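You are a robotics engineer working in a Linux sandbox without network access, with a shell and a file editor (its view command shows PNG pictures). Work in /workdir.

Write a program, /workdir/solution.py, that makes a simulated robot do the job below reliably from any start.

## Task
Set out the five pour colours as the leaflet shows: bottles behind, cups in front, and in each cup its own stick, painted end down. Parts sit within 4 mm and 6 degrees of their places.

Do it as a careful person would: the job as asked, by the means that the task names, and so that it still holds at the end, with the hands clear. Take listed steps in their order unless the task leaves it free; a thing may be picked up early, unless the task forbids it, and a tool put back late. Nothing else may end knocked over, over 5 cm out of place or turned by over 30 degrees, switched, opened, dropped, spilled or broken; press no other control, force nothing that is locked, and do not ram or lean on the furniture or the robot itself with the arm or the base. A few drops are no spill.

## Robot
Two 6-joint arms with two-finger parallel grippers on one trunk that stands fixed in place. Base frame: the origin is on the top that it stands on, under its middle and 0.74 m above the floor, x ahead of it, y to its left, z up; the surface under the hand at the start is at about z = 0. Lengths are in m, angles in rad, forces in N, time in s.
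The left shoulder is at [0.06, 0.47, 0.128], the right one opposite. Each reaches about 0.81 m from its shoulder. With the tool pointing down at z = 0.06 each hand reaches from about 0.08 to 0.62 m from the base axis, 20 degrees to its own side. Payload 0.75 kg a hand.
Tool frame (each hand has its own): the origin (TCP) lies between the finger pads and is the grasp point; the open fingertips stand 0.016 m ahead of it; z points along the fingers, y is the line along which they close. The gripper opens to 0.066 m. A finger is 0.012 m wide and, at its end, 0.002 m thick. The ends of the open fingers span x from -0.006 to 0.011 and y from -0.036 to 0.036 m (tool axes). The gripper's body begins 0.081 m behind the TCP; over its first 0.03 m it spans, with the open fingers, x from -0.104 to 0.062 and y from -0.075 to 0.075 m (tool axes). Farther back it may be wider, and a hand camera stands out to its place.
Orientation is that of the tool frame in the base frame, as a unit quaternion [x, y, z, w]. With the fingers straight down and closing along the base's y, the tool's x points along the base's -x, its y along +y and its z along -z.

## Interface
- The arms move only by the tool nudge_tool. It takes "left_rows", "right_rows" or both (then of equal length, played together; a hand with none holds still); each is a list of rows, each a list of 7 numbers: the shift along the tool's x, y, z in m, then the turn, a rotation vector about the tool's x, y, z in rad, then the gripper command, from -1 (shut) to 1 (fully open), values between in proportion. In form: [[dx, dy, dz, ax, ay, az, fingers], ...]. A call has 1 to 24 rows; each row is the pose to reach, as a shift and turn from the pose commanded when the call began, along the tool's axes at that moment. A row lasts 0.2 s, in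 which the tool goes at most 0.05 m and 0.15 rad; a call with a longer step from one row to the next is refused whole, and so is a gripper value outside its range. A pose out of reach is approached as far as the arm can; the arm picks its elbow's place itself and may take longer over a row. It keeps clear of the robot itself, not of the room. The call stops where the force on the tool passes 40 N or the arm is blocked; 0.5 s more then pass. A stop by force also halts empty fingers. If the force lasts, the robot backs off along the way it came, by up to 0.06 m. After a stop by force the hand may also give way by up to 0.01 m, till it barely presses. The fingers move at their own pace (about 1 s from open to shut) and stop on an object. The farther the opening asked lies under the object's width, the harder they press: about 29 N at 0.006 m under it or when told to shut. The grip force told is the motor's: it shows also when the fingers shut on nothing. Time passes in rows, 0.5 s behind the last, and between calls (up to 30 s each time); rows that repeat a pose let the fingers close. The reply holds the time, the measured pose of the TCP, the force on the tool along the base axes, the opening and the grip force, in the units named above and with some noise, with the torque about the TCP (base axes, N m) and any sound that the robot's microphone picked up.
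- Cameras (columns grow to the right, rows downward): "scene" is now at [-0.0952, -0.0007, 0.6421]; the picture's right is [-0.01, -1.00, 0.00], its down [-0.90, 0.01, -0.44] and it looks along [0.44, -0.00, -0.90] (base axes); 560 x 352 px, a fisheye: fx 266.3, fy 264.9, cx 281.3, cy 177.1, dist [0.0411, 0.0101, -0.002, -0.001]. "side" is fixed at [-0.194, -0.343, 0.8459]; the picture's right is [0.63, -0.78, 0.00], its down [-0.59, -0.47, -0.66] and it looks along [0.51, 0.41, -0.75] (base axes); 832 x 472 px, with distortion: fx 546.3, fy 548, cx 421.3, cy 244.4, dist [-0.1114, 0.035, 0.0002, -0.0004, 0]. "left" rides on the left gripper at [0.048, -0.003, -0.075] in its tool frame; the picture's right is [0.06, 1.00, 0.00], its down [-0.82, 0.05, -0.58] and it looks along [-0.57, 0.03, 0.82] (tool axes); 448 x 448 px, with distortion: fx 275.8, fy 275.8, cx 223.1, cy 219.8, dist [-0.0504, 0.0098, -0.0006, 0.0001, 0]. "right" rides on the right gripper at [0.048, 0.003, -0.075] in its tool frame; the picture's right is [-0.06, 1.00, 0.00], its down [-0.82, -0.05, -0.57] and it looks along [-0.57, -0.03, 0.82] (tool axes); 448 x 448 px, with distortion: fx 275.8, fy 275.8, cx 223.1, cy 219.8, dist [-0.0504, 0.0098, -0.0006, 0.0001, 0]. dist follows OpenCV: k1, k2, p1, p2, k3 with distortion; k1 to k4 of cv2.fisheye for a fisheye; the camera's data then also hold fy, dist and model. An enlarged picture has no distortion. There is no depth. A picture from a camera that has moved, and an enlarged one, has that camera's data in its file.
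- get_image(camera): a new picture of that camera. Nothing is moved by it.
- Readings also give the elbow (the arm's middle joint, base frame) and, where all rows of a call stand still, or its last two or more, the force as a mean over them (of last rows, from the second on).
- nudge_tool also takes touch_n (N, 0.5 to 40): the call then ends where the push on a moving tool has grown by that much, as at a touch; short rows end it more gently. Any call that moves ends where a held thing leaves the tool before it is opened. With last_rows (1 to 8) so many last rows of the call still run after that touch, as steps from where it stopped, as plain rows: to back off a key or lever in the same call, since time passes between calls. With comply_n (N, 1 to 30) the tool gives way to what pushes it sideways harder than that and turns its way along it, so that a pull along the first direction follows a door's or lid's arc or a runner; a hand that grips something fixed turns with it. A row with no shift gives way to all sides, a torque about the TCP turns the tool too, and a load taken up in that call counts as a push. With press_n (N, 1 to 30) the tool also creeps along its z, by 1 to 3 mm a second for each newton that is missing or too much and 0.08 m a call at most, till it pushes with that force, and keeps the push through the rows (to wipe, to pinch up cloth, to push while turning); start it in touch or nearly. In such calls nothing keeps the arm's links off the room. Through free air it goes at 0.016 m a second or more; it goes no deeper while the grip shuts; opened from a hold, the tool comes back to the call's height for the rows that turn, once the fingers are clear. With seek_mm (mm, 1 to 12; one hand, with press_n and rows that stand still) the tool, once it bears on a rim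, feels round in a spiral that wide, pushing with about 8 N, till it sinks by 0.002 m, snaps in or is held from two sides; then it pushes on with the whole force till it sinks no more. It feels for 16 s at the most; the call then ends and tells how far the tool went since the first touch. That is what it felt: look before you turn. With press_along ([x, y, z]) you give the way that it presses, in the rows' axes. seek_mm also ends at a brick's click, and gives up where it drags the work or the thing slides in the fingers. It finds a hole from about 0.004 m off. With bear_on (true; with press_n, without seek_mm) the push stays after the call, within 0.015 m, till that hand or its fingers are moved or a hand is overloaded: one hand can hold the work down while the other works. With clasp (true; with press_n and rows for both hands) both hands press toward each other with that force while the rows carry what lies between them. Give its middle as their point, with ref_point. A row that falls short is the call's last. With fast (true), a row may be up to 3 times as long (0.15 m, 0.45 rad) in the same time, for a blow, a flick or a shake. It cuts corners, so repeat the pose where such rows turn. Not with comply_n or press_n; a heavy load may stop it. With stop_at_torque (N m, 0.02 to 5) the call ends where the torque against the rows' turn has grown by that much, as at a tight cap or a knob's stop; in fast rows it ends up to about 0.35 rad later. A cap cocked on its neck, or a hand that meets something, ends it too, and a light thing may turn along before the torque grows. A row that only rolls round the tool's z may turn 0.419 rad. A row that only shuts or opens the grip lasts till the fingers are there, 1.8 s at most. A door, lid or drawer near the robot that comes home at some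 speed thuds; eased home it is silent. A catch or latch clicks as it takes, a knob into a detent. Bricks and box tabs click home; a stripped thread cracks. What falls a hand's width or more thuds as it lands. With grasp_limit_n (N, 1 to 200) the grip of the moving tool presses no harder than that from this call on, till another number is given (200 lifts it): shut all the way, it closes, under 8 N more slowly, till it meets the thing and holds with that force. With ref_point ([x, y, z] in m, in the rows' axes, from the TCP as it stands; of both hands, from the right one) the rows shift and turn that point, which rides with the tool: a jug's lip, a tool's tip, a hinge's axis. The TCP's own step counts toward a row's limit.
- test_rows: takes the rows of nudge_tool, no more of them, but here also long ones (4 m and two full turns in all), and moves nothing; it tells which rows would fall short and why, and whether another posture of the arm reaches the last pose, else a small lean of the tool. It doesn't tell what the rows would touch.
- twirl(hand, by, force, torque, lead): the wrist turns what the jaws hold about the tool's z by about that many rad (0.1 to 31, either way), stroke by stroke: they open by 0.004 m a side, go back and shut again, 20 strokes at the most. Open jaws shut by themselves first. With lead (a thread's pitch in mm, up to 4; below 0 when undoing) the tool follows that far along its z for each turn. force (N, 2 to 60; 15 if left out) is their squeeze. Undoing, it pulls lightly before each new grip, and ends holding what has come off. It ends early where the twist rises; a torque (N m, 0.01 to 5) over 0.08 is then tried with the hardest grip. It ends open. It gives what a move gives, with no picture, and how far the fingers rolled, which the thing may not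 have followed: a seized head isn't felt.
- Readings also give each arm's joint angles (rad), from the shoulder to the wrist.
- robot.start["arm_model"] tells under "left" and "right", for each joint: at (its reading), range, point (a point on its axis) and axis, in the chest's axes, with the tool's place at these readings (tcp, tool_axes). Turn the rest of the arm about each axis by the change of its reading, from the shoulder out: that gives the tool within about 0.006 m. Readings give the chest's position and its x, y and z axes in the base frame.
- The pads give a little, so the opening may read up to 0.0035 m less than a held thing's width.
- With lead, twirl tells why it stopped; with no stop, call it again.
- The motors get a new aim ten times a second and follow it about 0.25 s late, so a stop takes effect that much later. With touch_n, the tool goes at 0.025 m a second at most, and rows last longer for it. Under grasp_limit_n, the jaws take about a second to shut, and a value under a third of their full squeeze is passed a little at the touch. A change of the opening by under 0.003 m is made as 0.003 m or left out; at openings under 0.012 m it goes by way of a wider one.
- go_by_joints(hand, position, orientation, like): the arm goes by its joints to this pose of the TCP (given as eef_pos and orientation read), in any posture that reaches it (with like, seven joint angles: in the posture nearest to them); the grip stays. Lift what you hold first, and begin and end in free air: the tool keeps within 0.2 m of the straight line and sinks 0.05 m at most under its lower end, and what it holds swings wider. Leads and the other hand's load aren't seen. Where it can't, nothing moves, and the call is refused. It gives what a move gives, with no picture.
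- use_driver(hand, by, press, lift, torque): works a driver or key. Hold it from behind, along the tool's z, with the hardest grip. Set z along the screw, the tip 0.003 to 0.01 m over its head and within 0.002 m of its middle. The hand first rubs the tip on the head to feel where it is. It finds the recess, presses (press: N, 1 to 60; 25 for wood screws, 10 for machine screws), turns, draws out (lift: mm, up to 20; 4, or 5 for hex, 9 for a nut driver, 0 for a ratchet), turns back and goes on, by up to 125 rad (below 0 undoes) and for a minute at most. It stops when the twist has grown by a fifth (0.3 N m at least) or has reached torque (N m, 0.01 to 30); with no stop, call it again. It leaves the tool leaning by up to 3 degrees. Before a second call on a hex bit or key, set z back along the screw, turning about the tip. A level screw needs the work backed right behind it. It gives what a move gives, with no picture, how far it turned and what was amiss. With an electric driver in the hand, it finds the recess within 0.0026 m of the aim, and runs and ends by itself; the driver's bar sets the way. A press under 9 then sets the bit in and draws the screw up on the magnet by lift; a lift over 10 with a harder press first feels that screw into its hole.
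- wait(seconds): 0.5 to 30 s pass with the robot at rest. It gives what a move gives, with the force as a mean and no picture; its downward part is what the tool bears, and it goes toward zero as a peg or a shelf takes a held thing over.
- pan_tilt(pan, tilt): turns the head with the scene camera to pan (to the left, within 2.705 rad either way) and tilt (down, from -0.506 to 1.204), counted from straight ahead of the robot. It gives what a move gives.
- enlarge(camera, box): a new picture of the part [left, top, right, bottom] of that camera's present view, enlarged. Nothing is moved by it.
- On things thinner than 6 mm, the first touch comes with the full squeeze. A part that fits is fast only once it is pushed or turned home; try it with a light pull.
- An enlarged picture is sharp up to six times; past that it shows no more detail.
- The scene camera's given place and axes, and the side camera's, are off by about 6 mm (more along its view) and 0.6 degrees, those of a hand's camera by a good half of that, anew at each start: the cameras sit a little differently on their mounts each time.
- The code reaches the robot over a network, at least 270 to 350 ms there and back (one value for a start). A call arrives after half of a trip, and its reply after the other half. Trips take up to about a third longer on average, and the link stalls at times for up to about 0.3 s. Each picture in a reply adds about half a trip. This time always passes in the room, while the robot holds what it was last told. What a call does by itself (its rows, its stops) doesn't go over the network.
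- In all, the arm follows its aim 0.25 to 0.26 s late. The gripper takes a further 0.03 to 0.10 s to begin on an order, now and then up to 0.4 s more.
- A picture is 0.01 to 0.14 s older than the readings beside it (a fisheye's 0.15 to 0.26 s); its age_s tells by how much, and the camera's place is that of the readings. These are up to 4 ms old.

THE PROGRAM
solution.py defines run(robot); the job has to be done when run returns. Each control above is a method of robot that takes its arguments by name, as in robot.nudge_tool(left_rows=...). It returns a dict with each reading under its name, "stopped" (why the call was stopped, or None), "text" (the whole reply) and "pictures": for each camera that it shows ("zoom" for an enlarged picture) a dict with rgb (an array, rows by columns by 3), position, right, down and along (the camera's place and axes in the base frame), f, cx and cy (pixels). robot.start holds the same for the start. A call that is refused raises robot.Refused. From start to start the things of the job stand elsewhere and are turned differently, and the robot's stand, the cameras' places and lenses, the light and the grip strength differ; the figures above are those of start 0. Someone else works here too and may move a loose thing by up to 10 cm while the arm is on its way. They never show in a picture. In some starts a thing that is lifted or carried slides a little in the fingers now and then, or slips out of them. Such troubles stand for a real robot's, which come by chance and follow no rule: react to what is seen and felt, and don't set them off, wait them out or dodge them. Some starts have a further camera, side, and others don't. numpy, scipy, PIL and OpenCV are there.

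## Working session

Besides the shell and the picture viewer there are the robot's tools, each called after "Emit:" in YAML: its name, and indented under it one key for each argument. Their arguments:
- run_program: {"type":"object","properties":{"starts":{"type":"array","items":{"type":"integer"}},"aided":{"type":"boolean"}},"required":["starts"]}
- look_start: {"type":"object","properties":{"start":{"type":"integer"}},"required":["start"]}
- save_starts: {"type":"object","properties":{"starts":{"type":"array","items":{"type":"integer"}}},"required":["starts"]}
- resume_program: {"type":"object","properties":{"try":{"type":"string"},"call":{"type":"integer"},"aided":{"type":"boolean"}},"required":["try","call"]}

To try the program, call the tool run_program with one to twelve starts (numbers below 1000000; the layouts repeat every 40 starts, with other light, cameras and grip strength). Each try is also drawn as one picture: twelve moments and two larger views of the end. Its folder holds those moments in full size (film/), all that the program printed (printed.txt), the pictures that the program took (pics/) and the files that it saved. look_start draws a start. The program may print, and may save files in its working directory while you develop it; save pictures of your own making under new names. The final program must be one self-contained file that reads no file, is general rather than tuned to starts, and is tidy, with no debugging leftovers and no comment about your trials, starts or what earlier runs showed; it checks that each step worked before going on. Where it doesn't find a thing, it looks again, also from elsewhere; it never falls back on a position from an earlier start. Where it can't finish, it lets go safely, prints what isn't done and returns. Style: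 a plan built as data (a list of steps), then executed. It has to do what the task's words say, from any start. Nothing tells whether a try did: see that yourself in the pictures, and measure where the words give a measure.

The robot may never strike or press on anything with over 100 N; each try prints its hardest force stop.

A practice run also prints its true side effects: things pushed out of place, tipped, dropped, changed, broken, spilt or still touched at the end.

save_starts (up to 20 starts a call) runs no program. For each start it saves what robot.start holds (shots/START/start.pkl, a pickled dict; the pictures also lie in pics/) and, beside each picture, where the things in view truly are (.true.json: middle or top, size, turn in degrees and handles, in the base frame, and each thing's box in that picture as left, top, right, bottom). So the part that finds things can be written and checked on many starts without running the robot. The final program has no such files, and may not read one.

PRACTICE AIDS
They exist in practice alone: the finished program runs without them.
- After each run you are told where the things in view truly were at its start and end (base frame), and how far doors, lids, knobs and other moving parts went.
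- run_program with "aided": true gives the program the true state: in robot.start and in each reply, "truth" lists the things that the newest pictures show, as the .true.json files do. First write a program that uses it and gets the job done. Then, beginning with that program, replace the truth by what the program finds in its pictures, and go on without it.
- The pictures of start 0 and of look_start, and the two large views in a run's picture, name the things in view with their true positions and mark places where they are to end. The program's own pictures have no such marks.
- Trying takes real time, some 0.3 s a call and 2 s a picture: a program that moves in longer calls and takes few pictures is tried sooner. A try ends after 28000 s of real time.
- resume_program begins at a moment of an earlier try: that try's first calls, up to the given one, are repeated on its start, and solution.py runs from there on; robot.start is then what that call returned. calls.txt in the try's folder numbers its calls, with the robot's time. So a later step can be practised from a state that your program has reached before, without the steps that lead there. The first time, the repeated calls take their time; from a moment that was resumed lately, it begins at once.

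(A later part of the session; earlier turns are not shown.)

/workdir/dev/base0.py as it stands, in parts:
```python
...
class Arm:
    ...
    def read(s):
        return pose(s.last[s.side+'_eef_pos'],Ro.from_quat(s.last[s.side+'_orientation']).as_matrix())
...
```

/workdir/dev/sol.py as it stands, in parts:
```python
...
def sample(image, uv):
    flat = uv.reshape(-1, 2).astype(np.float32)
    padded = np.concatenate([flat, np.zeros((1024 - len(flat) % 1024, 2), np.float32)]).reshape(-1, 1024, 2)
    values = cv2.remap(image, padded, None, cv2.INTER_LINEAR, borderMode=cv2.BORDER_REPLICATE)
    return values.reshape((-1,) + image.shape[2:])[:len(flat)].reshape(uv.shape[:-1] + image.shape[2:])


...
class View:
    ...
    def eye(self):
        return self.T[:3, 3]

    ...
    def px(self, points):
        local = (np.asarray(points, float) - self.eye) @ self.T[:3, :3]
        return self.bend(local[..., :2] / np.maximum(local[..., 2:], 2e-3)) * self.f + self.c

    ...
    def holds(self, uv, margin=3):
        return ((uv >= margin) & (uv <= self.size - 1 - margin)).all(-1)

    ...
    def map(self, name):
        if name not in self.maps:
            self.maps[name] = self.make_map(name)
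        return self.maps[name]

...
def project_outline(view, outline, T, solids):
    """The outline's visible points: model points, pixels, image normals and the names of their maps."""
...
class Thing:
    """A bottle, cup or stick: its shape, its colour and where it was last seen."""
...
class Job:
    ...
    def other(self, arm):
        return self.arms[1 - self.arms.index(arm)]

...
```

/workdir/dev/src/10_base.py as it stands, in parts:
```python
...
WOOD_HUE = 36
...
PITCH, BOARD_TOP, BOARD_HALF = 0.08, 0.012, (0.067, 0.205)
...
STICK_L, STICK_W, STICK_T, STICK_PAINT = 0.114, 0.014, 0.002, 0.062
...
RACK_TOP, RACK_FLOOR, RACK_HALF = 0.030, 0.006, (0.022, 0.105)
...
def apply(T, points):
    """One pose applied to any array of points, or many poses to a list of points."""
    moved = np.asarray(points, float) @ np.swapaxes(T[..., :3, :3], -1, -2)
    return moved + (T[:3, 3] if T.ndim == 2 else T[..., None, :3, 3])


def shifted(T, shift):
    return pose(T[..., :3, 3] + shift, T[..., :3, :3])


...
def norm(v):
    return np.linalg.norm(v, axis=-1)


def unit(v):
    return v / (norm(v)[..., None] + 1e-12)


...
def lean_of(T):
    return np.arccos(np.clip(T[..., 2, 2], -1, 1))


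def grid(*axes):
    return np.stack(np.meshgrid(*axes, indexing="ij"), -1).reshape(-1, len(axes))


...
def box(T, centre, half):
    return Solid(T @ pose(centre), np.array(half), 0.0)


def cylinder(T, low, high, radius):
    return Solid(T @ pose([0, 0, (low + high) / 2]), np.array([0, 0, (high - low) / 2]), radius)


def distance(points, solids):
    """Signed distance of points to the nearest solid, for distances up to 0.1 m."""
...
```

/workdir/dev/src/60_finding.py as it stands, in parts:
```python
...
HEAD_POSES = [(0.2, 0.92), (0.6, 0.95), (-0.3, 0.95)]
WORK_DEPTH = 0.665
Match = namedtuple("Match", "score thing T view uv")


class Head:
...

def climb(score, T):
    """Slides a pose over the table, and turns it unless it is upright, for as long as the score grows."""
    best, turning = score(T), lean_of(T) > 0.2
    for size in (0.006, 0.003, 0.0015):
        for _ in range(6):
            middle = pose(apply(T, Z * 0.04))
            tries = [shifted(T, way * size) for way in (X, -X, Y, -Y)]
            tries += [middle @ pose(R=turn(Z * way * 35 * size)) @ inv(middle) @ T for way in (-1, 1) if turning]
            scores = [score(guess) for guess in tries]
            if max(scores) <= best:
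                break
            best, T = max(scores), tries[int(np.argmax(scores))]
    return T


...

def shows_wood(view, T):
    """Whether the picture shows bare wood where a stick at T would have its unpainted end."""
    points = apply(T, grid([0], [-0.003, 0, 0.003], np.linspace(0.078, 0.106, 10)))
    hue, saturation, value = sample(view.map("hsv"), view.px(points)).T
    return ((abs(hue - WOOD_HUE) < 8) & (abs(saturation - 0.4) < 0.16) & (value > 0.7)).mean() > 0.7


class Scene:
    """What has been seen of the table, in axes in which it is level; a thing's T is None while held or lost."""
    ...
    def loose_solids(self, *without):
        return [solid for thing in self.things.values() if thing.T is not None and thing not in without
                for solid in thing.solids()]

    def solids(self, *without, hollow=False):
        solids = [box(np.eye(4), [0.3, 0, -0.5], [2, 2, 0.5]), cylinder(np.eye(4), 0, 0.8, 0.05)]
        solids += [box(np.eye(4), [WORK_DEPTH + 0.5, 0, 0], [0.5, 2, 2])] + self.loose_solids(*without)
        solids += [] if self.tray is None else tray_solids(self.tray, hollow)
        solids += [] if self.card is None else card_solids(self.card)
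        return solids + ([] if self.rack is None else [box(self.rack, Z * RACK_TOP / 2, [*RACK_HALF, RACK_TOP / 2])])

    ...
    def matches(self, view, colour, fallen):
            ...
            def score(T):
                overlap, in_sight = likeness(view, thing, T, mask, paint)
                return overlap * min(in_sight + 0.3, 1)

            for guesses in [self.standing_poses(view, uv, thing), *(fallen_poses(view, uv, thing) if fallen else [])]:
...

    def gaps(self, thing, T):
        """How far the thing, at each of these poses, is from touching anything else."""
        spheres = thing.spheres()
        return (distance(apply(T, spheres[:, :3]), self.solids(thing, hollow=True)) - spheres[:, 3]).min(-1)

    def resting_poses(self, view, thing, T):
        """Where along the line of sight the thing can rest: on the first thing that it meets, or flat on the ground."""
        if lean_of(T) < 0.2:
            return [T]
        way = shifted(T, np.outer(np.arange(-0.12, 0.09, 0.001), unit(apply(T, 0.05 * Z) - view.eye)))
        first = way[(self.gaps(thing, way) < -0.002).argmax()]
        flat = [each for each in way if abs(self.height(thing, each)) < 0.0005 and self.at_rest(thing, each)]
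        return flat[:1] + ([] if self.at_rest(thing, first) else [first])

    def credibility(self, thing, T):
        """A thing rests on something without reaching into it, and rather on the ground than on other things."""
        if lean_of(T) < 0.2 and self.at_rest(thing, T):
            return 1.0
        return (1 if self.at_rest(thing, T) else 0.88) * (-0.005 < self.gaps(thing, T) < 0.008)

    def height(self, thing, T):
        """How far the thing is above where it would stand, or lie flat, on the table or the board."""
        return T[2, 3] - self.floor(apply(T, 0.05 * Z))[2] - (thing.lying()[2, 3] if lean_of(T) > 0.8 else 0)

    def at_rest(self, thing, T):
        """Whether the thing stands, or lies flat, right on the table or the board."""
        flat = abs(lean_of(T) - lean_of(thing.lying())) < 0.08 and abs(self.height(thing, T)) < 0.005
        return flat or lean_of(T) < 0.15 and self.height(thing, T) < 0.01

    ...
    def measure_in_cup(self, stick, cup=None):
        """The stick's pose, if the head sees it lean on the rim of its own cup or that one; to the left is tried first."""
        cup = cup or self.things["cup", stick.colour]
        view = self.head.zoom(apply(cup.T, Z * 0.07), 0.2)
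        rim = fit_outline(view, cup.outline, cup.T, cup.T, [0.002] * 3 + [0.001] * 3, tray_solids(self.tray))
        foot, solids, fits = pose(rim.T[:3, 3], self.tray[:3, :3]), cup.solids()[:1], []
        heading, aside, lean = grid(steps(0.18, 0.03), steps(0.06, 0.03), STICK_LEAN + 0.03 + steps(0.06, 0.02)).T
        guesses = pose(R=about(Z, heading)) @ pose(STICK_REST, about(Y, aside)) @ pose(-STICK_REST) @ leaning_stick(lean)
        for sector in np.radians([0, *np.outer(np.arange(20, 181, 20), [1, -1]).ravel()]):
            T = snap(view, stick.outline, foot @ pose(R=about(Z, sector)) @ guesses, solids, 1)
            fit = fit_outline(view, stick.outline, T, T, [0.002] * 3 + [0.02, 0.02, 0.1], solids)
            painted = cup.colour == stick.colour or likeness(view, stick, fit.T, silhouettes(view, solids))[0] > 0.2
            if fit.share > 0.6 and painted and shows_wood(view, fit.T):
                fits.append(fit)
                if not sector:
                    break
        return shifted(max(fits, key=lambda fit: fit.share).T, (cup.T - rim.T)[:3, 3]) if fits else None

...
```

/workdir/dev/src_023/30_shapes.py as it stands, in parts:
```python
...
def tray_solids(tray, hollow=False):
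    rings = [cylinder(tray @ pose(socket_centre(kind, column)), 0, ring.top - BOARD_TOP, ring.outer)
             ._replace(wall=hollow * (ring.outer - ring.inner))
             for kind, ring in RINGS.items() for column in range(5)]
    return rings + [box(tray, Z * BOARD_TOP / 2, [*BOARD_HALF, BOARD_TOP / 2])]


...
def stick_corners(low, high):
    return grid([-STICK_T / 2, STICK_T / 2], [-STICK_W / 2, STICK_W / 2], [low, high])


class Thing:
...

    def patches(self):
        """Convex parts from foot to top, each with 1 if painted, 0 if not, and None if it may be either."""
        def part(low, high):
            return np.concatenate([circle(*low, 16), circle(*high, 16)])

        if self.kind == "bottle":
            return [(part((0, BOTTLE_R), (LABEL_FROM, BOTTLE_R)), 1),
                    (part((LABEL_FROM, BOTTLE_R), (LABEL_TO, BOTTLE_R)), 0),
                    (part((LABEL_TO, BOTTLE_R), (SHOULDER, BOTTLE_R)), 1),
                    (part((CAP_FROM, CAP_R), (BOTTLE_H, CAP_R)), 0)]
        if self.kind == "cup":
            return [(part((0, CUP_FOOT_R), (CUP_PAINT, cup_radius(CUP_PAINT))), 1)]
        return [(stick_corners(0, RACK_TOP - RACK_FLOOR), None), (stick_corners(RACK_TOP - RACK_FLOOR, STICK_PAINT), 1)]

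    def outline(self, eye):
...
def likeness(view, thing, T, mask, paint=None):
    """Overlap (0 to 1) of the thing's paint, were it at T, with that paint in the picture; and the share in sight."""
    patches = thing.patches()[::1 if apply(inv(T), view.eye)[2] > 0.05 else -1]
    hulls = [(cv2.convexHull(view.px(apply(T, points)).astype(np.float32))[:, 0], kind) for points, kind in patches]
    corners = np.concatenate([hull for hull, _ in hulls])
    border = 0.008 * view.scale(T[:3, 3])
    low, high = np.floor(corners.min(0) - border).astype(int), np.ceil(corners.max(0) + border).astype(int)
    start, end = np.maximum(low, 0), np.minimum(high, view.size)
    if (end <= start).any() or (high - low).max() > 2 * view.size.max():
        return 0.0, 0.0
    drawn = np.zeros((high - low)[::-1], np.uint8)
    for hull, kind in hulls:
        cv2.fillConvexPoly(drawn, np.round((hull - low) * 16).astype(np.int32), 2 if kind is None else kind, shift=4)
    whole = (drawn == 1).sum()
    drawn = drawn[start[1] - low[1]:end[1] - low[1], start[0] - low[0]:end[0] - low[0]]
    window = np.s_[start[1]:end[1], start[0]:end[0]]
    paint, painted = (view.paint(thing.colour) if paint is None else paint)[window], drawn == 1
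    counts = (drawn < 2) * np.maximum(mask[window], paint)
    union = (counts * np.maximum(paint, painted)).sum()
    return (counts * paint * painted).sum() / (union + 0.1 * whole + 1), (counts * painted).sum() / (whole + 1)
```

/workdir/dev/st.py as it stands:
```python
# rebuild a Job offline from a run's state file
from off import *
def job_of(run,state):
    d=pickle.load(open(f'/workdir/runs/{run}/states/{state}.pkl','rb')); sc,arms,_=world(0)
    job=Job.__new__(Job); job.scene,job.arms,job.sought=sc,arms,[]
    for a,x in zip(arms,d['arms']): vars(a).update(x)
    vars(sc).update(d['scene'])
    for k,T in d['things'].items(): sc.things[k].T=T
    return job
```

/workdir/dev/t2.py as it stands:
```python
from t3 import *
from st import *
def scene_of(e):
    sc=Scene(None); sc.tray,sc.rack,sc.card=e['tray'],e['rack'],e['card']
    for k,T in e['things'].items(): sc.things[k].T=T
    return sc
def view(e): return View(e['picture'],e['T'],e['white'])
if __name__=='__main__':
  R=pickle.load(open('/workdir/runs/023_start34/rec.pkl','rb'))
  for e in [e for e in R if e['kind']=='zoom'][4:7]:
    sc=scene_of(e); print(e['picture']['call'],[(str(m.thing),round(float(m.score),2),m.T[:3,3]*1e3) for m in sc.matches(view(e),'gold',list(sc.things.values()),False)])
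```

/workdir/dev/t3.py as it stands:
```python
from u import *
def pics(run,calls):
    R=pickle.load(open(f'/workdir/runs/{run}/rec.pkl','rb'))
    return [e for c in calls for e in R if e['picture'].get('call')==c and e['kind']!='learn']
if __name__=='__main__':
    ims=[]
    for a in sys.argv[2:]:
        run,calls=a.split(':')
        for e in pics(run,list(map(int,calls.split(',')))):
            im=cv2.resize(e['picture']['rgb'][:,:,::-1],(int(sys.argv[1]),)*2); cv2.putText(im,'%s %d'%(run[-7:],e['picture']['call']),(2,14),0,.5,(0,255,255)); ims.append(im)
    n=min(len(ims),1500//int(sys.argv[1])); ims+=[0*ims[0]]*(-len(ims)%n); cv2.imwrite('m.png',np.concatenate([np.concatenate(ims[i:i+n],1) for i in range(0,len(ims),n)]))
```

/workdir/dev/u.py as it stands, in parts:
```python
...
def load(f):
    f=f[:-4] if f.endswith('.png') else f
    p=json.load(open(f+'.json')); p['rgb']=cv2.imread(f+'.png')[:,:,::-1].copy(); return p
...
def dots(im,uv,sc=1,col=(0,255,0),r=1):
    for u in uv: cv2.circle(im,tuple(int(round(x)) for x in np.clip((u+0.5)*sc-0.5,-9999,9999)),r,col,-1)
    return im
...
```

View /workdir/dev/m.png

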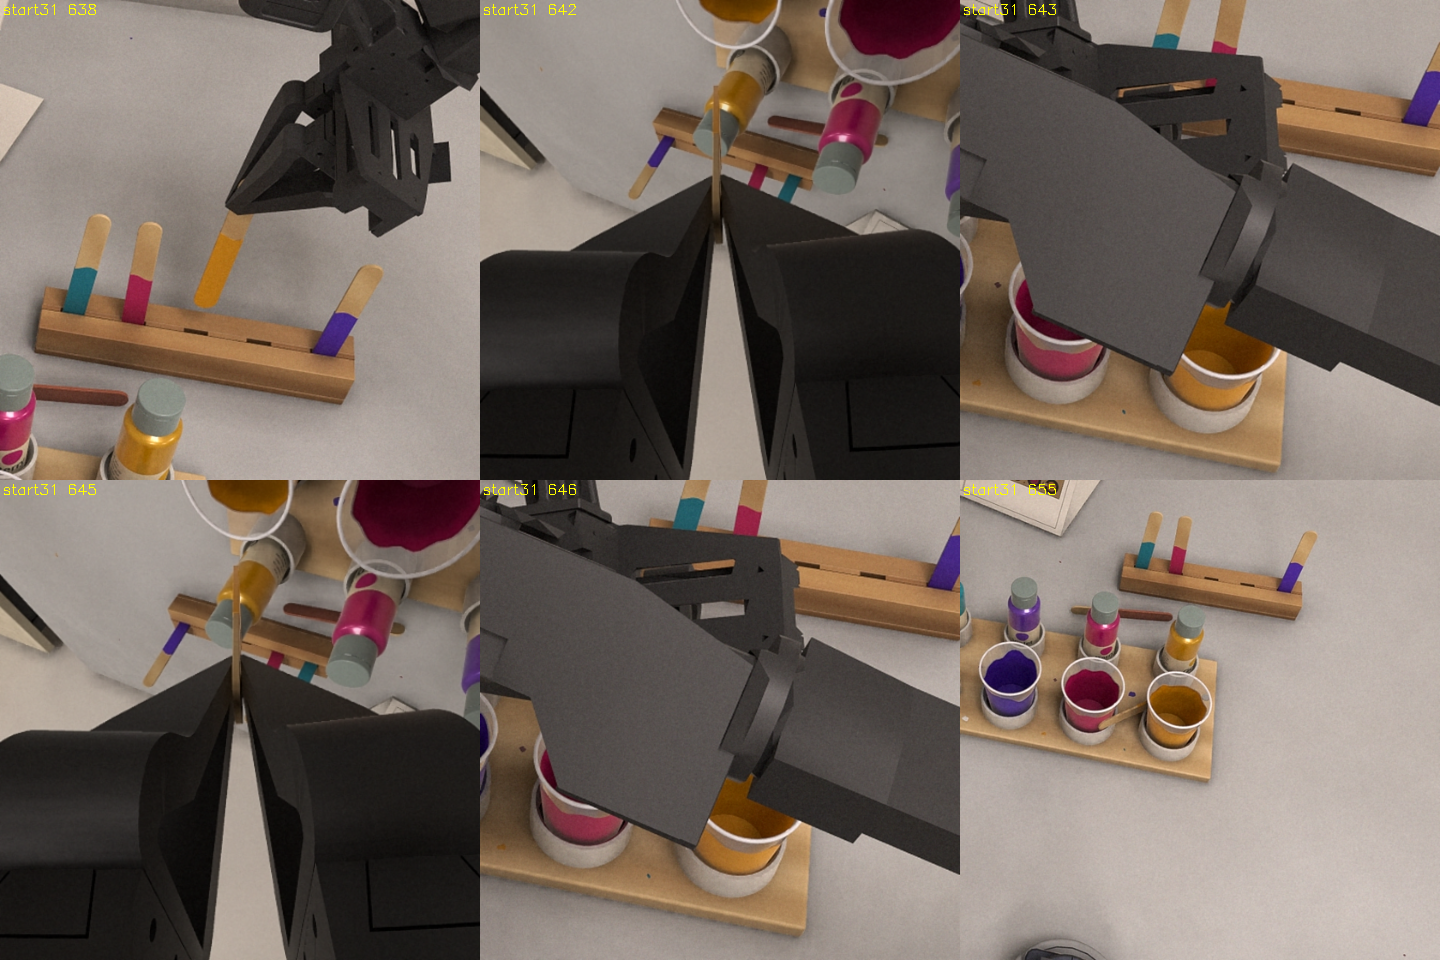

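```bash
cd /workdir/dev; cat > sp.py <<'E'
import glob,re,collections,numpy as np
C=collections.Counter(); S=[]
for d in sorted(glob.glob('/workdir/runs/0[12][0-9]_*')):
    if d[-11:-8]<'017' and d[-10:-7]<'017': continue
    try: L=open(d+'/log.txt').read().split('\n')
    except: continue
    kind=None
    for l in L:
        w=l.split()
        if len(w)<2: continue
        if w[1]=='PICK': kind=w[5]; side=w[2]; col=w[4]; ph='pick'; n=0; tilt=w[7]
        if w[1]=='HANDOVER': ph='hand'; n=0
        if w[1]=='PLACE': ph='place'; n=0; side=w[2]
        if w[1] in('RECOVERED','TROUBLE'): ph='rec'
        if w[1]=='hold' and kind:
            v=np.array(re.findall(r'-?\d+\.\d*',l.split('hold')[1]),float)
            if kind=='stick' and ph=='place' and n==0 and d.split('/')[-1][:3]>='020': C[side,col,w[2]]+=1
            if w[2]=='True' and len(v)==6 and (np.linalg.norm(v[:3])>7 or np.linalg.norm(v[3:])>90): S.append((d.split('/')[-1],w[0],kind,col,ph,n,int(np.linalg.norm(v[:3])),int(np.linalg.norm(v[3:]))))
            n+=1
for k in sorted(C): print(k,C[k])
for s in S: print(*s)
E
python3 sp.py
```

```text
('left', 'berry', 'False') 2
('left', 'berry', 'True') 22
('left', 'copper', 'False') 33
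('left', 'copper', 'True') 21
('left', 'gold', 'False') 16
('left', 'gold', 'None') 4
('left', 'gold', 'True') 3
('left', 'teal', 'False') 13
('left', 'teal', 'True') 23
('left', 'violet', 'False') 48
('left', 'violet', 'True') 21
('right', 'berry', 'True') 1
('right', 'gold', 'False') 1
('right', 'gold', 'None') 7
('right', 'gold', 'True') 13
015_start13 215/479s bottle copper pick 0 14 7
017_start11 365/800s stick violet place 0 8 46
017_start12 409/891s stick copper hand 1 8 7
017_start12 413/899s stick copper place 0 7 10
017_start12 467/1008s stick berry place 0 7 44
017_start14 429/961s stick gold place 0 12 45
017_start15 439/944s stick gold place 0 8 35
017_start17 443/957s stick gold place 0 7 47
017_start19 69/165s bottle violet pick 0 26 17
017_start19 159/358s bottle gold place 0 10 113
017_start19 169/372s bottle gold rec 2 18 226
017_start19 203/435s bottle copper rec 2 9 50
017_start19 411/882s stick violet hand 1 13 5
017_start19 477/1033s stick gold place 0 12 19
017_start19 480/1036s stick gold place 1 9 18
017_start20 65/147s bottle violet pick 0 23 10
017_start20 742/1362s cup gold place 0 12 125
017_start20 744/1365s cup gold place 1 16 289
017_start20 1015/1845s cup teal pick 0 18 269
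017_start20 1022/1860s cup teal place 2 6 103
017_start20 1214/2186s stick gold place 0 7 28
017_start20 1225/2201s stick gold rec 2 11 128
017_start22 441/930s stick gold place 1 0 99
020_start19 200/452s bottle copper place 0 23 71
022_start19 111/248s bottle teal pick 0 11 1
022_start19 351/765s stick violet pick 0 7 25
022_start24 154/346s bottle gold pick 0 18 126
022_start24 157/353s bottle gold place 0 10 121
022_start24 180/409s bottle copper place 0 7 44
022_start5 421/906s stick gold place 0 7 38
023_start31 701/1463s stick gold pick 0 25 184
023_start32 184/405s bottle copper rec 0 40 81
023_start33 260/543s bottle gold pick 0 14 90
023_start33 730/1351s cup violet pick 0 6 163
023_start34 111/258s bottle teal place 0 71 871
023_start34 175/377s bottle gold rec 1 47 37
023_start35 78/178s bottle violet rec 0 35 84
023_start35 571/1243s stick berry rec 0 14 198
023_start35 667/1441s stick berry rec 1 12 218
023_start35 674/1450s stick berry rec 2 18 133
023_start35 681/1460s stick berry rec 3 12 37
023_start35 726/1542s stick berry pick 0 7 58
023_start35 731/1553s stick berry place 0 7 78
023_start36 184/412s bottle copper rec 0 27 75
023_start37 321/692s cup copper rec 0 36 99
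```

```bash
cd /workdir/dev; cat hs2.py; grep -v "   fit \|learn \|settle " /workdir/runs/023_start35/log.txt | awk -F/ '$1>=640 && $1<=745' | cut -c1-170
```

```text
# stick in hand: estimate against truth. hs2.py runs...
from shape import *
from off import FakeRobot
job=Job.__new__(Job); arms=[Arm(FakeRobot(0),s) for s in ('left','right')]; job.arms=arms
_f=sol.fit_outline; F=[]
def f(*a,**k):
    r=_f(*a,**k); F.append(r); return r
sol.fit_outline=f
import os; rng=np.random.default_rng(0); out=[]; last={}
for e in records(sys.argv[1:]):
    if e['kind']!='zoom' or e['dir'].endswith('017_start20'): continue
    hold=[i for i,a in enumerate(e['arms']) if a['load'] and a['load'][0]=='stick']
    if not hold: continue
    v=View(e['picture'],e['T'],e['white'])
    for a,d in zip(arms,e['arms']):
        a.q=d['q']; a.width=d['width']; a.load=Thing(*d['load']) if d['load'] else None; a.hold=d['hold']
        a.faults=np.r_[np.zeros(12),offset(np.eye(4),inv(chain(a.side,a.q)[2])@d['T'])]
    a=arms[hold[-1] if len(hold)==1 else 0]; key=(e['dir'],a.side,a.load.colour); t=e['truth']['stick',a.load.colour]
    if t['call']!=e['picture']['call'] or t['centre'][2]<.07: continue
    a.hold=last.get(key,a.hold); h0=a.hold
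    y=e['C'][1,3]; sh=round((e['tray'][1,3]-.15)/.05)*.05; C=e['tray']@inv(pose([.2965,.15+sh,0]))
    job.head=type('H',(),dict(zoom=lambda *x:v))()
    if 'P' in os.environ:
        job.look_at_load(a); last[key]=h0=a.hold; a.hold=twist(rng.uniform(-1,1,6)*[.002,0,.002,0,.1,0])@h0@pose(Z*rng.uniform(.004,.014))
    F.clear(); ok=job.look_at_load(a); T=a.T@a.hold
    if 'P' not in os.environ: last[key]=a.hold
    err=(apply(T,Z*.057)-apply(C,t['centre']))@T[:3,:3]*1e3; e0=(apply(a.T@h0,Z*.057)-apply(C,t['centre']))@T[:3,:3]*1e3
    b=max(F,key=lambda f:f.share)
    im=crop(dots(bgr(v,1.3),project_outline(v,a.load.outline,T,[])[1],1.3),v.px(apply(T,Z*.06))*1.3,150)
    out.append((norm(err),'%s %d %s %s ok=%s %s before %s after %s'%(e['dir'][-7:],e['picture']['call'],a.side[0],a.load.colour[:3],ok,['%d/%d'%(f.matched,f.visible) for f in F],e0,err),im,ok))
out=[o for o in out if o[3] is not None or 'P' not in os.environ]; print(len(out),np.percentile([o[0] for o in out],[50,75,90,97]),'none',sum(o[3] is None for o in out),'false',sum(o[3] is False for o in out))
out.sort(key=lambda o:-o[0])
for o in out[:7]: print(o[1])
mont([o[2] for o in out[:12]],6,'/workdir/dev/m.png')
642/1385s  SECURE the berry stick
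643/1385s    hold False [ 0.  0.  0.  0. -0. -0.]
644/1388s       glide r [ 0.4 -0.9 -0.1 -2.  -6.3  3.7] F [-0.7  0.7 -3.6] w 13.2
644/1388s   RECOVERED ['None', 'the berry stick']
644/1388s  HANDOVER right
648/1405s    travel right [178.3 -98.5 115.1] miss [-2.3 -0.5  0.8 -1.4  9.  -1. ]
649/1405s    hold False [ 0.  0.  0.  0. -0. -0.]
649/1405s TROUBLE the berry stick is not seen in the hand
654/1413s  SECURE the berry stick
655/1413s    hold False [ 0.  0.  0.  0. -0. -0.]
656/1416s       glide r [-1.  -0.7  1.   1.7 10.9  1.3] F [-0.2  0.3 -4.2] w 13.2
656/1416s   RECOVERED ['None', 'the berry stick']
656/1416s  HANDOVER right
660/1433s    travel right [144.8 -99.6 115.1] miss [-0.3 -0.6  1.3  0.5 -5.5  1.2]
661/1433s    hold False [ 0.  0.  0.  0. -0. -0.]
661/1433s TROUBLE the berry stick is not seen in the hand
666/1441s  SECURE the berry stick
667/1441s    hold True [  10.9   -1.3    6.8    7.1 -215.2  -35. ]
668/1444s       glide r [ 0.4 -0.9 -0.  -6.5 -3.5  5.1] F [-0.5  1.1 -4.9] w 13.2
668/1444s   RECOVERED ['None', 'the berry stick']
668/1444s  PUT_ASIDE the berry stick
668/1444s TROUBLE there is no open place to put the berry stick down
673/1450s  SECURE the berry stick
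674/1450s    hold True [ 17.8   2.   -4.9  -6.  132.3  18.3]
675/1453s       glide r [ 0.8 -1.3  1.  -1.2 -1.7  1.8] F [ 0.2  0.5 -4.6] w 13.2
675/1453s   RECOVERED ['None', 'the berry stick']
675/1453s  PUT_ASIDE the berry stick
675/1453s TROUBLE there is no open place to put the berry stick down
680/1460s  SECURE the berry stick
681/1460s    hold True [12.  -0.3  1.6  3.4 36.2  9.1]
682/1463s       glide r [ 0.1  0.2  0.9 -2.3 -7.9  4.6] F [ 1.  -0.4 -4.8] w 13.2
682/1463s   RECOVERED ['None', 'the berry stick']
682/1463s  PUT_ASIDE the berry stick
685/1475s    travel right [124.6  48.   70.5] miss [-0.6 -0.2  0.2 -1.6 -0.1 -1.4]
686/1476s       glide r [-0.4 -0.4 -0.4 -0.2 -1.6 -1.2] F [0.1 0.9 3.6] w 13.2
687/1478s       glide r [-1.   0.3  0.5 -0.3  0.9 -0.2] F [0.3 1.9 2.5] w 13.2
688/1480s       glide r [-0.3  0.1  0.4  3.9 -0.5 -1.3] F [ 0.8 -0.8  3. ] w 13.2
689/1481s       glide r [-0.  -0.3 -0.2  2.4  0.5 -1.3] F [0.6 1.3 3.4] w 13.2
690/1483s       glide r [ 0.3 -0.3 -0.3 -3.1 -2.9  1.6] F [-0.6  0.   2.4] w 13.2
691/1484s    fingers right 29.2 0.2 [ 0.1 -2.9  1.2]
692/1487s       glide r [ 0.1 -1.2 -0.2 -2.6  1.4 -0.6] F [ 0.   1.1 -5.2] w 29.2
695/1500s    travel right [ 249.8 -516.4  280.4] miss [ 0.2 -0.6 -0.4 -5.5 -4.7 -6.9]
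697/1500s    INCUP the copper stick None [ -1.2 -11.    4.2] err [-0.2 -0.6  0.3] tilt 26.5/26 4.0
698/1500s    INCUP the teal stick None [  1.4 -10.6   3.8] err [ 1.   1.  -0.4] tilt 27.0/26 2.0
699/1500s    INCUP the violet stick None [  0.7 -10.4   4. ] err [-0.1  0.3  1. ] tilt 26.1/27 -177.0
700/1500s    INCUP the gold stick None [  2.1 -10.    5.2] err [-0.   0.   1.4] tilt 26.1/27 2.0
700/1500s STEP Step(kind='stick', colour='berry', column=3) real 1296
704/1500s    INCUP the berry stick the berry cup [14.2 16.   5.9] err [118.6  64.3  65.7] tilt 33.2/90 -171.0
706/1508s   LOCATE [('the berry stick', (array([274.7,  83.1,  19. ]), 'err [118.6  64.3  65.7] tilt 33.2/90'))]
708/1508s   REVIEW [('the berry stick', 'err [ 0.5 -0.1 -0.5] tilt 90.5/90')]
708/1508s TROUBLE the berry stick is not where it was
713/1518s   RECOVERED ['None', 'None']
715/1518s  PICK right the berry stick tilt 65 cost 6.6 [121.   58.9   1.3] err [ 0.4 -0.2 -0.4] tilt 90.7/90
718/1531s    travel right [139.9 -72.3  66.3] miss [ 1.  -0.3 -0.  -0.7  0.9  2.7]
721/1535s       glide r [-0.2  0.5 -0.6 -1.7 -2.1 -0. ] F [-1.4 -5.2  2.2] w 26.0
723/1539s    fingers right 13.2 20.0 [-2.2 -4.4  4.9]
725/1542s       glide r [-0.6 -0.7  0.5  4.4  1.7 -0.1] F [-0.2  1.2 -4.7] w 13.2
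726/1542s    hold True [  4.4  -1.4  -6.4  -3.5  57.2 -10.9]
726/1542s  PLACE right the berry stick [260.4  55.6  17.9]
729/1553s    travel right [260.6  98.6 204.3] miss [-0.5  0.9  1.8  4.1 -0.2 -7.3]
731/1553s    hold True [ -3.2   3.2   6.3   8.5 -72.5  29.3]
732/1556s       glide r [-1.6 -0.6  0.8 -0.9  4.2  2.8] F [-5.1 -9.2 -2.7] w 13.2
734/1556s    hold True [ 0.1 -0.1 -0.5 10.7  0.9  6. ]
736/1561s       glide r [-0.7  0.2 -0.7  2.7  2.5 -9.5] F [4.9 9.7 0.2] w 13.2
737/1564s       glide r [-0.3 -0.5  0.1  4.2  5.5 -5.9] F [0.3 0.8 3.2] w 13.2
738/1565s    fingers right 29.2 0.1 [0.7 1.2 3.5]
739/1568s       glide r [ 0.2 -0.5 -0.7  2.2  5.4 -2.5] F [ 4.1  9.  -0.2] w 29.2
742/1579s    travel right [ 249.8 -518.1  280.7] miss [ 0.2  1.1 -0.7  4.6 -1.   2.8]
743/1579s    INCUP the berry stick None [ 2.5 -8.5  4.5] err [-0.5  1.5  1.4] tilt 24.7/26 2.0
745/1579s    INCUP the copper stick None [ -1.3 -11.    4.3] err [-0.3 -0.6  0.5] tilt 26.4/26 4.0
```

```bash
cd /workdir/dev; grep -v "   fit \|learn \|settle " /workdir/runs/023_start35/log.txt | awk -F/ '$1>=618 && $1<=642' | cut -c1-170;  python3 - <<'E'
from t2 import *
R=pickle.load(open('/workdir/runs/023_start35/rec.pkl','rb')); ims=[]
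for e in R:
    c=e['picture'].get('call',0)
    if e['kind']=='learn' or not 628<c<735: continue
    if e['kind']=='zoom':
        a=e['arms'][1]
        if not a['load']: continue
        T=a['T']@a['hold']
    elif e['load']: T=e['tool']@e['hold']
    else: continue
    v=view(e); th=Thing('stick','berry'); t=e['truth']['stick','berry']; im=dots(bgr(v),project_outline(v,th.outline,T,[])[1]); im=cv2.resize(im,(375,375)); cv2.putText(im,str(c),(2,14),0,.5,(0,255,255)); ims.append(im)
    print(c,(apply(T,Z*.057)-apply(e['C'],t['centre']))*1e3,t['tilt'],np.degrees(lean_of(T)))
ims+=[0*ims[0]]*(-len(ims)%4); cv2.imwrite('m.png',np.concatenate([np.concatenate(ims[i:i+4],1) for i in range(0,len(ims),4)]))
E
```

```text
619/1338s   RECOVERED ['None', 'None']
621/1338s  PICK right the berry stick tilt 90 cost 13.4 [364.3 -66.5   1.8] err [39.7 27.5  0.9] tilt 89.9/90
624/1350s    travel right [406.9 -32.5  77.1] miss [ 0.6 -3.4 -1.2 -2.8  6.9  0.1]
627/1354s       glide r [ 0.3 -0.6 -0.5 -3.   2.4 -0.5] F [-0.3  0.4  2.5] w 26.8
629/1358s    fingers right 13.2 19.2 [-1.   0.2  7.8]
631/1361s       glide r [ 0.1 -0.2  0.  -6.2  2.9 -2.2] F [ 1.8  0.6 -4.6] w 13.2
632/1361s    hold True [  3.5   0.8   1.3  32.3 -27.2  15.6]
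632/1361s  HANDOVER right
636/1377s    travel right [213.1 -98.9 115.9] miss [ 1.4 -1.3  0.4 -1.3 -8.  -4.6]
637/1377s    hold False [ 0.  0.  0.  0. -0. -0.]
637/1377s TROUBLE the berry stick is not seen in the hand
642/1385s  SECURE the berry stick
632 [39.7 28.1  2.5] 94 89.98694229058403
637 [-1.  13.2 42.9] 163 17.119171785489993
643 [-0.5 13.7 43.2] 163 17.358711228161685
649 [ 0.8 11.8 44.5] 164 17.11745942041759
655 [ 1.1 12.4 43.8] 164 17.316711016729457
661 [-1.2 12.9 43.1] 163 17.223131701626897
667 [-1.3 13.7 42.8] 163 17.297223307132352
674 [-6.6  7.2 32.2] 164 17.37303576529019
681 [-4.5  3.8 16.4] 164 15.589506702908306
726 [ 1.  -1.3 -1.9] 90 90.54957911453396
730 [ 2.2 -3.3  1.4] 22 26.233379114842315
731 [ 2.2 -3.3  1.4] 22 26.233379114842315
733 [0.5 0.5 0.4] 26 25.949842307054602
734 [ 0.5  0.5 -0.6] 26 25.949842307054602
```

View /workdir/dev/m.png

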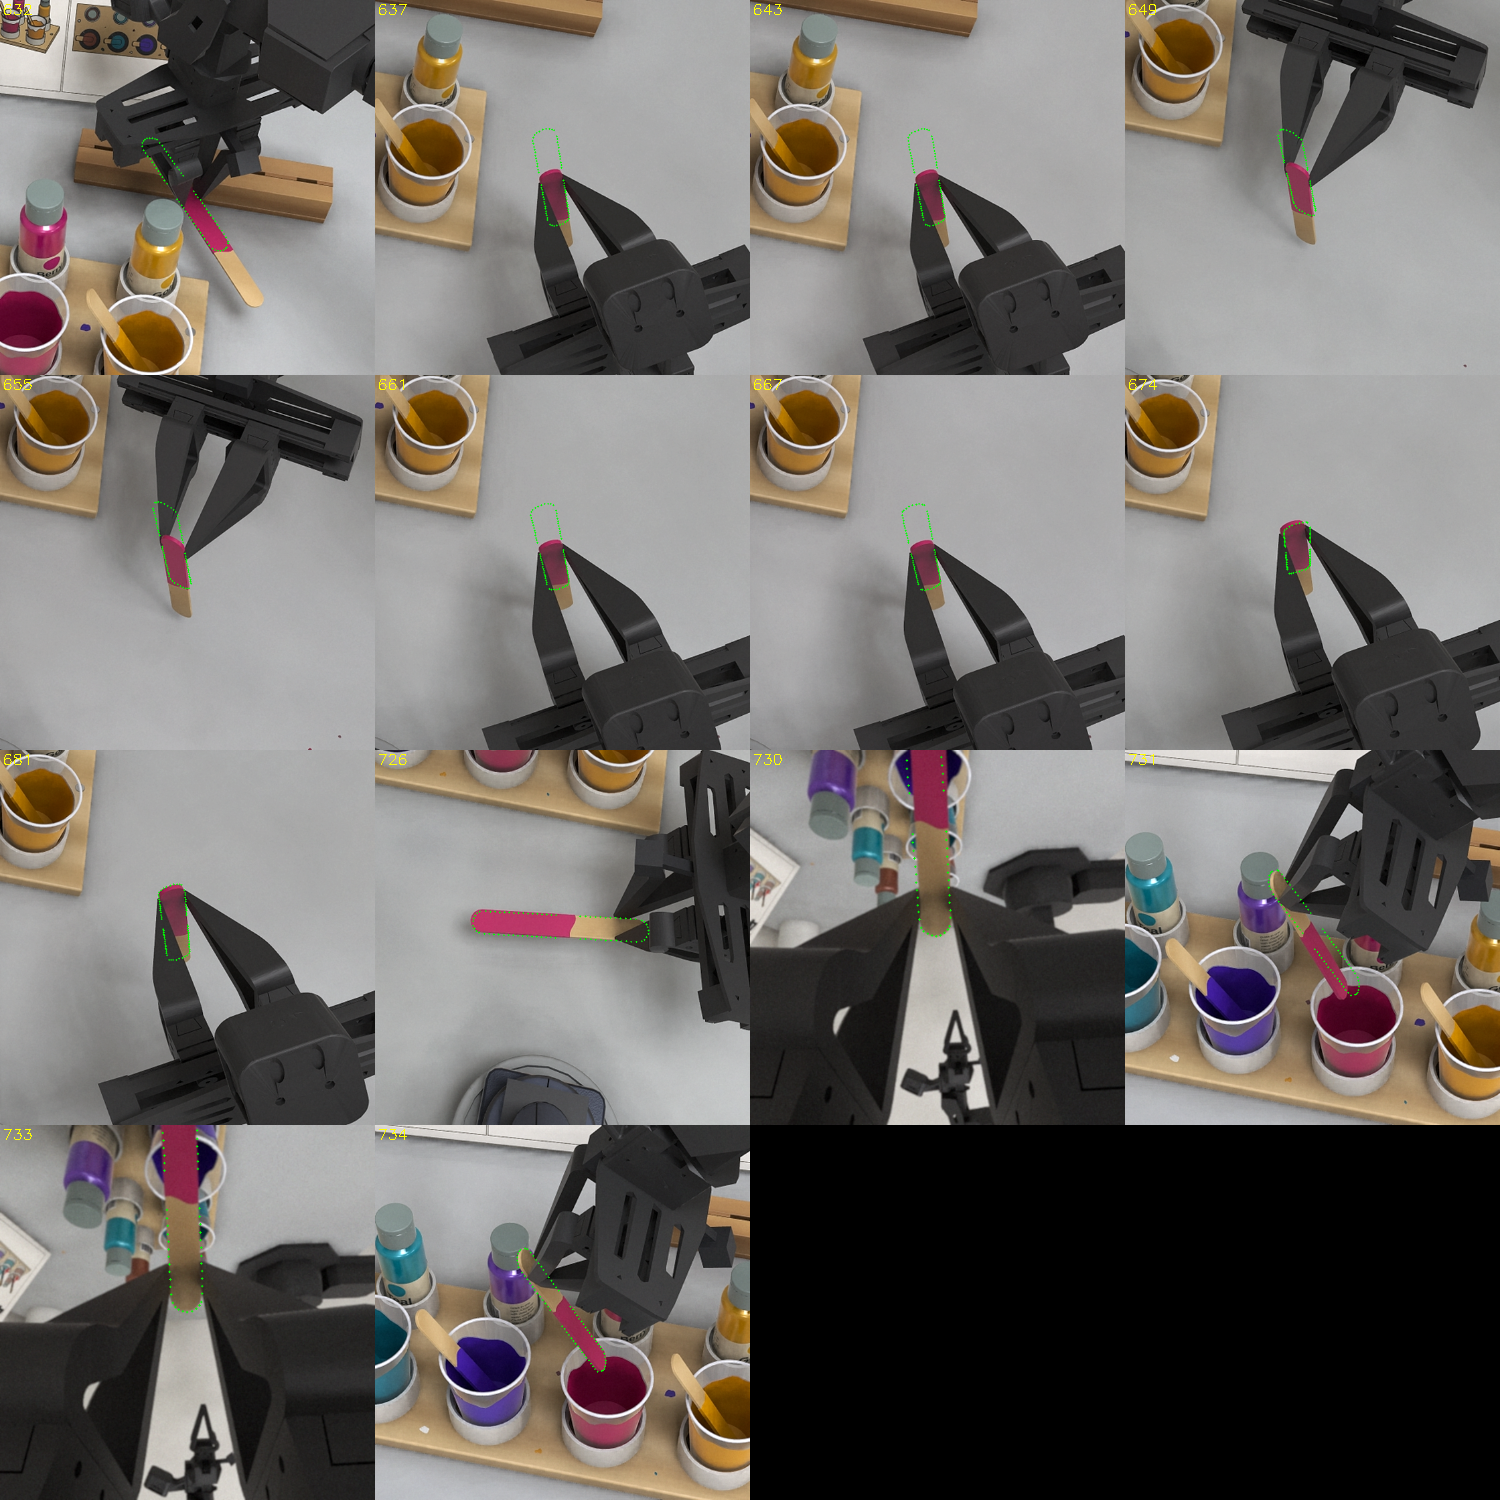

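```bash
cd /workdir/dev; python3 - <<'E'
def sub(f,a,b):
    s=open(f).read(); assert s.count(a)==1,(f,a,s.count(a)); open(f,'w').write(s.replace(a,b))
f='src/30_shapes.py'
sub(f,'''    def patches(self):
''','''    def patches(self, T):
''')
sub(f,'''        return [(stick_corners(0, RACK_TOP - RACK_FLOOR), None), (stick_corners(RACK_TOP - RACK_FLOOR, STICK_PAINT), 1)]
''','''        sunk, racked = RACK_TOP - RACK_FLOOR, T[2, 3] < BOARD_TOP and lean_of(T) < 0.2
        return [(stick_corners(0, sunk), None if racked else 1), (stick_corners(sunk, STICK_PAINT), 1)]
''')
sub(f,'patches = thing.patches()[','patches = thing.patches(T)[')
f='src/60_finding.py'
sub(f,'''def shows_wood(view, T):
    """Whether the picture shows bare wood where a stick at T would have its unpainted end."""
    points = apply(T, grid([0], [-0.003, 0, 0.003], np.linspace(0.078, 0.106, 10)))
    hue, saturation, value = sample(view.map("hsv"), view.px(points)).T
    return ((abs(hue - WOOD_HUE) < 8) & (abs(saturation - 0.4) < 0.16) & (value > 0.7)).mean() > 0.7


''','')
sub(f,'shows_wood(view, fit.T):','bareness(view, stick, fit.T) > 0.7:')
f='src/30_shapes.py'
s=open(f).read()+'''

def bareness(view, thing, T, mask=None):
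    """How much of what can be seen of a stick's unpainted end, were it at T, looks like bare wood."""
    if thing.kind != "stick":
        return 1.0
    uv = view.px(apply(T, grid([0], [-0.003, 0, 0.003], np.linspace(0.074, 0.108, 12))))
    hue, saturation, value = sample(view.map("hsv"), uv).T
    wood = (abs(hue - WOOD_HUE) < 8) & (abs(saturation - 0.4) < 0.16) & (value > 0.7)
    in_sight = view.holds(uv) * (1 if mask is None else sample(mask, uv))
    return ((wood * in_sight).sum() + 1.5) / (in_sight.sum() + 3)
'''
open(f,'w').write(s)
f='src/60_finding.py'
sub(f,'''                return overlap * min(in_sight + 0.3, 1)
''','''                return overlap * min(in_sight + 0.3, 1) * (0.4 + 0.6 * bareness(view, thing, T, mask))
''')
sub(f,'''        """Where along the line of sight the thing can rest: on the first thing that it meets, or flat on the ground."""
        if lean_of(T) < 0.2:
            return [T]
        way = shifted(T, np.outer(np.arange(-0.12, 0.09, 0.001), unit(apply(T, 0.05 * Z) - view.eye)))
        first = way[(self.gaps(thing, way) < -0.002).argmax()]
        flat = [each for each in way if abs(self.height(thing, each)) < 0.0005 and self.at_rest(thing, each)]
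        return flat[:1] + ([] if self.at_rest(thing, first) else [first])
''','''        """Where along the line of sight the thing comes to rest: on the ground, on the fittings or on the cups."""
        if lean_of(T) < 0.2:
            return [T]
        way = shifted(T, np.outer(np.arange(-0.1, 0.09, 0.001), unit(apply(T, 0.05 * Z) - view.eye)))
        bottles = [other for other in self.things.values() if other.kind == "bottle"]
        ground = [TABLE, tray_solids(self.tray)[-1]]
        supports = ground, self.solids(*self.things.values(), hollow=True), self.solids(*bottles, hollow=True)
        return way[sorted({(gaps(thing, way, solids) < -0.002).argmax() for solids in supports})]
''')
sub(f,'''    def gaps(self, thing, T):
        """How far the thing, at each of these poses, is from touching anything else."""
        spheres = thing.spheres()
        return (distance(apply(T, spheres[:, :3]), self.solids(thing, hollow=True)) - spheres[:, 3]).min(-1)

''','')
sub(f,'''(-0.005 < self.gaps(thing, T) < 0.008)''','''(-0.005 < gaps(thing, T, self.solids(thing, hollow=True)) < 0.008)''')
sub(f,'''def climb(score, T):''','''def gaps(thing, T, solids):
    """How far the thing, at each of these poses, is from touching one of the solids."""
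    spheres = thing.spheres()
    return (distance(apply(T, spheres[:, :3]), solids) - spheres[:, 3]).min(-1)


def climb(score, T):''')
sub(f,'''        solids = [box(np.eye(4), [0.3, 0, -0.5], [2, 2, 0.5]), cylinder(np.eye(4), 0, 0.8, 0.05)]
        solids += [box(np.eye(4), [WORK_DEPTH + 0.5, 0, 0], [0.5, 2, 2])] + self.loose_solids(*without)
''','''        solids = [TABLE, TRUNK, BEYOND] + self.loose_solids(*without)
''')
sub(f,'''WORK_DEPTH = 0.665
''','''WORK_DEPTH = 0.665
TABLE, TRUNK = box(np.eye(4), [0.3, 0, -0.5], [2, 2, 0.5]), cylinder(np.eye(4), 0, 0.8, 0.05)
BEYOND = box(np.eye(4), [WORK_DEPTH + 0.5, 0, 0], [0.5, 2, 2])
''')
E
python3 build.py; (O=m.png python3 fa.py 023_start30 023_start31 023_start32 023_start33 > s1.txt 2>&1 &  O=m2.png python3 fa.py 023_start34 023_start35 023_start36 023_start37 020_start24 > s2.txt 2>&1; wait); cat s1.txt s2.txt | grep -v "lean 7/7"
```

```text
start30 123 bottle teal sc 0.7 [('b', 0.55), ('b', 0.52), ('b', 0.51)] err [-0.  -1.3 -1.1] lean 89/90 2.6s
start30 560 stick copper sc 1.8 [('s', 0.26), ('s', 0.25), ('s', 0.24)] err [131.7  77.8  93.3] lean 120/90 1.4s
start30 584 stick copper sc 1.0 [('s', 0.32), ('s', 0.22), ('s', 0.22)] err [127.   84.7  85.9] lean 55/90 1.7s
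start30 629 stick copper sc 1.1 [('s', 0.36), ('s', 0.33), ('s', 0.33)] err [127.1  84.   85.3] lean 56/90 1.2s
start31 124 bottle teal sc 0.7 [('b', 0.68), ('b', 0.66), ('b', 0.66)] err [ 0.9  0.1 -0.5] lean 90/90 2.0s
start31 349 cup teal sc 0.8 [('c', 0.57), ('c', 0.57), ('c', 0.57)] err [ 0.9 -0.4 -1.3] lean 83/84 2.0s
start31 631 stick copper sc 1.8 [('s', 0.51), ('s', 0.46), ('s', 0.45)] err [-2.3  0.4  2.9] lean 101/90 1.0s
start31 655 stick copper sc 1.0 [('s', 0.39), ('s', 0.38), ('s', 0.38)] err [-14.  -14.2  19.8] lean 85/90 0.9s
start31 655 ('stick', 'gold') NONE [267.  -31.2  32. ] 75
start31 657 ('stick', 'gold') NONE [267.  -31.2  32. ] 75
start31 764 stick violet sc 2.0 [('s', 0.6), ('s', 0.48), ('s', 0.46)] err [-0.8  0.1 -0.4] lean 6/7 0.9s
start31 820 stick copper sc 1.9 [('s', 0.43), ('s', 0.41), ('s', 0.4)] err [-30.1  -5.   41.9] lean 57/90 1.0s
start31 874 stick copper sc 1.2 [('s', 0.43), ('s', 0.39), ('s', 0.39)] err [-28.7  -5.3  38.8] lean 59/90 1.0s
start31 874 ('stick', 'gold') NONE [267.  -31.2  32. ] 75
start32 257 cup berry sc 0.8 [('c', 0.61), ('c', 0.61), ('c', 0.6)] err [ 4.   3.  -1.8] lean 83/84 1.0s
start32 571 stick violet sc 1.1 [('s', 0.7), ('s', 0.55), ('s', 0.53)] err [ 0.8 -0.5 -1.3] lean 90/90 0.6s
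start33 185 bottle gold sc 0.9 [('b', 0.38), ('b', 0.28), ('b', 0.26)] err [ 2.9 -6.1 10.7] lean 25/17 1.9s
start33 186 bottle gold sc 0.8 [('b', 0.43), ('b', 0.42), ('b', 0.39)] err [-2.3  0.6  5.8] lean 19/17 2.0s
start33 695 cup violet sc 0.9 [('c', 0.48), ('c', 0.48), ('c', 0.46)] err [ 3.7  1.5 -4.3] lean 54/51 3.3s
start33 945 stick teal sc 1.1 [('s', 0.38), ('s', 0.34), ('s', 0.34)] err [-8.8  1.6  7.9] lean 85/82 0.5s
start33 1145 stick teal sc 1.0 [('s', 0.4), ('s', 0.38), ('s', 0.35)] err [-4.9  0.9  5.4] lean 82/82 0.5s
start33 1147 stick teal sc 1.9 [('s', 0.41), ('s', 0.39), ('s', 0.36)] err [-20.4   1.4  21.5] lean 57/82 0.5s
start34 264 cup gold sc 0.7 [('c', 0.48), ('c', 0.41), ('c', 0.4)] err [ 4.5  3.7 -1.8] lean 82/84 1.0s
start34 557 stick violet sc 1.7 [('s', 0.69), ('s', 0.69), ('s', 0.6)] err [ 0.4 -0.1 -0.6] lean 90/90 1.7s
start34 620 stick violet sc 1.0 [('s', 0.66), ('s', 0.66), ('s', 0.61)] err [ 0.7  0.4 -0.7] lean 90/90 1.6s
start35 331 cup teal sc 0.8 [('c', 0.51), ('c', 0.46), ('c', 0.45)] err [ 3.3 -1.4 -0.3] lean 82/84 1.1s
start35 588 stick berry sc 1.1 [('s', 0.68), ('s', 0.67), ('s', 0.54)] err [ 2.2  1.1 -0.7] lean 90/90 0.9s
start35 621 stick berry sc 2.0 [('s', 0.62), ('s', 0.53), ('s', 0.38)] err [ 1.5  0.7 -0.4] lean 90/90 0.9s
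start35 699 stick berry sc 1.4 [('s', 0.7), ('s', 0.7), ('s', 0.7)] err [ 0.8  0.  -1.2] lean 90/90 0.6s
start35 715 stick berry sc 2.2 [('s', 0.68), ('s', 0.68), ('s', 0.53)] err [ 0.5 -0.2 -0.7] lean 90/90 0.7s
start36 510 stick copper sc 1.9 [('s', 0.6), ('s', 0.5), ('s', 0.42)] err [-9.7  3.3 13.4] lean 104/90 0.7s
start36 537 stick copper sc 1.1 [('s', 0.52), ('s', 0.48), ('s', 0.35)] err [-18.    3.6  23.5] lean 121/90 0.7s
start36 674 stick copper sc 0.8 [('s', 0.47), ('s', 0.37), ('s', 0.27)] err [ 6.6 -0.3 -6. ] lean 90/90 0.6s
start36 675 stick copper sc 0.7 [('s', 0.48), ('s', 0.37), ('s', 0.3)] err [ 7.3 -0.7 -7.1] lean 90/90 0.6s
start36 679 stick copper sc 1.9 [('s', 0.62), ('s', 0.54), ('s', 0.43)] err [-10.3   3.2  14.5] lean 103/90 0.7s
start37 110 bottle berry sc 1.0 [('b', 0.67), ('b', 0.66), ('b', 0.66)] err [ 1.   1.  -2.3] lean 90/90 2.3s
start37 111 bottle berry sc 0.8 [('b', 0.72), ('b', 0.72), ('b', 0.67)] err [-0.3  1.4  2.7] lean 90/90 2.2s
start37 487 stick gold sc 1.1 [('s', 0.68), ('s', 0.68), ('s', 0.68)] err [ 1.6 -0.1 -1.9] lean 90/90 0.7s
start37 780 stick gold sc 1.9 [('s', 0.7), ('s', 0.69), ('s', 0.68)] err [0.1 0.7 0.7] lean 91/90 0.7s
start24 83 bottle violet sc 0.9 [('b', 0.69), ('b', 0.69), ('b', 0.69)] err [ 2.2 -0.4 -1.8] lean 90/90 2.2s
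start24 346 bottle violet sc 0.9 [('b', 0.7), ('b', 0.68), ('b', 0.67)] err [1.1 0.6 1.2] lean 90/90 2.6s
start24 408 bottle violet sc 0.9 [('b', 0.69), ('b', 0.69), ('b', 0.68)] err [0.1 1.1 2. ] lean 89/90 2.5s
start24 571 bottle violet sc 1.3 [('b', 0.69), ('b', 0.67), ('b', 0.67)] err [ 1.3  0.3 -0.9] lean 91/90 2.3s
start24 630 stick berry sc 1.3 [('s', 0.75), ('s', 0.72), ('s', 0.72)] err [0.9 0.7 0.1] lean 90/90 1.3s
start24 631 stick berry sc 1.2 [('s', 0.73), ('s', 0.73), ('s', 0.73)] err [ 1.2  0.5 -0.9] lean 90/90 0.8s
start24 635 stick berry sc 1.0 [('s', 0.75), ('s', 0.75), ('s', 0.58)] err [ 1.4  0.4 -1.3] lean 90/90 1.3s
start24 636 stick berry sc 0.8 [('s', 0.76), ('s', 0.76), ('s', 0.57)] err [ 1.5  0.5 -1.4] lean 90/90 1.2s
start24 709 stick berry sc 2.1 [('s', 0.69), ('s', 0.69), ('s', 0.59)] err [ 1.   0.3 -0.6] lean 90/90 0.8s
```

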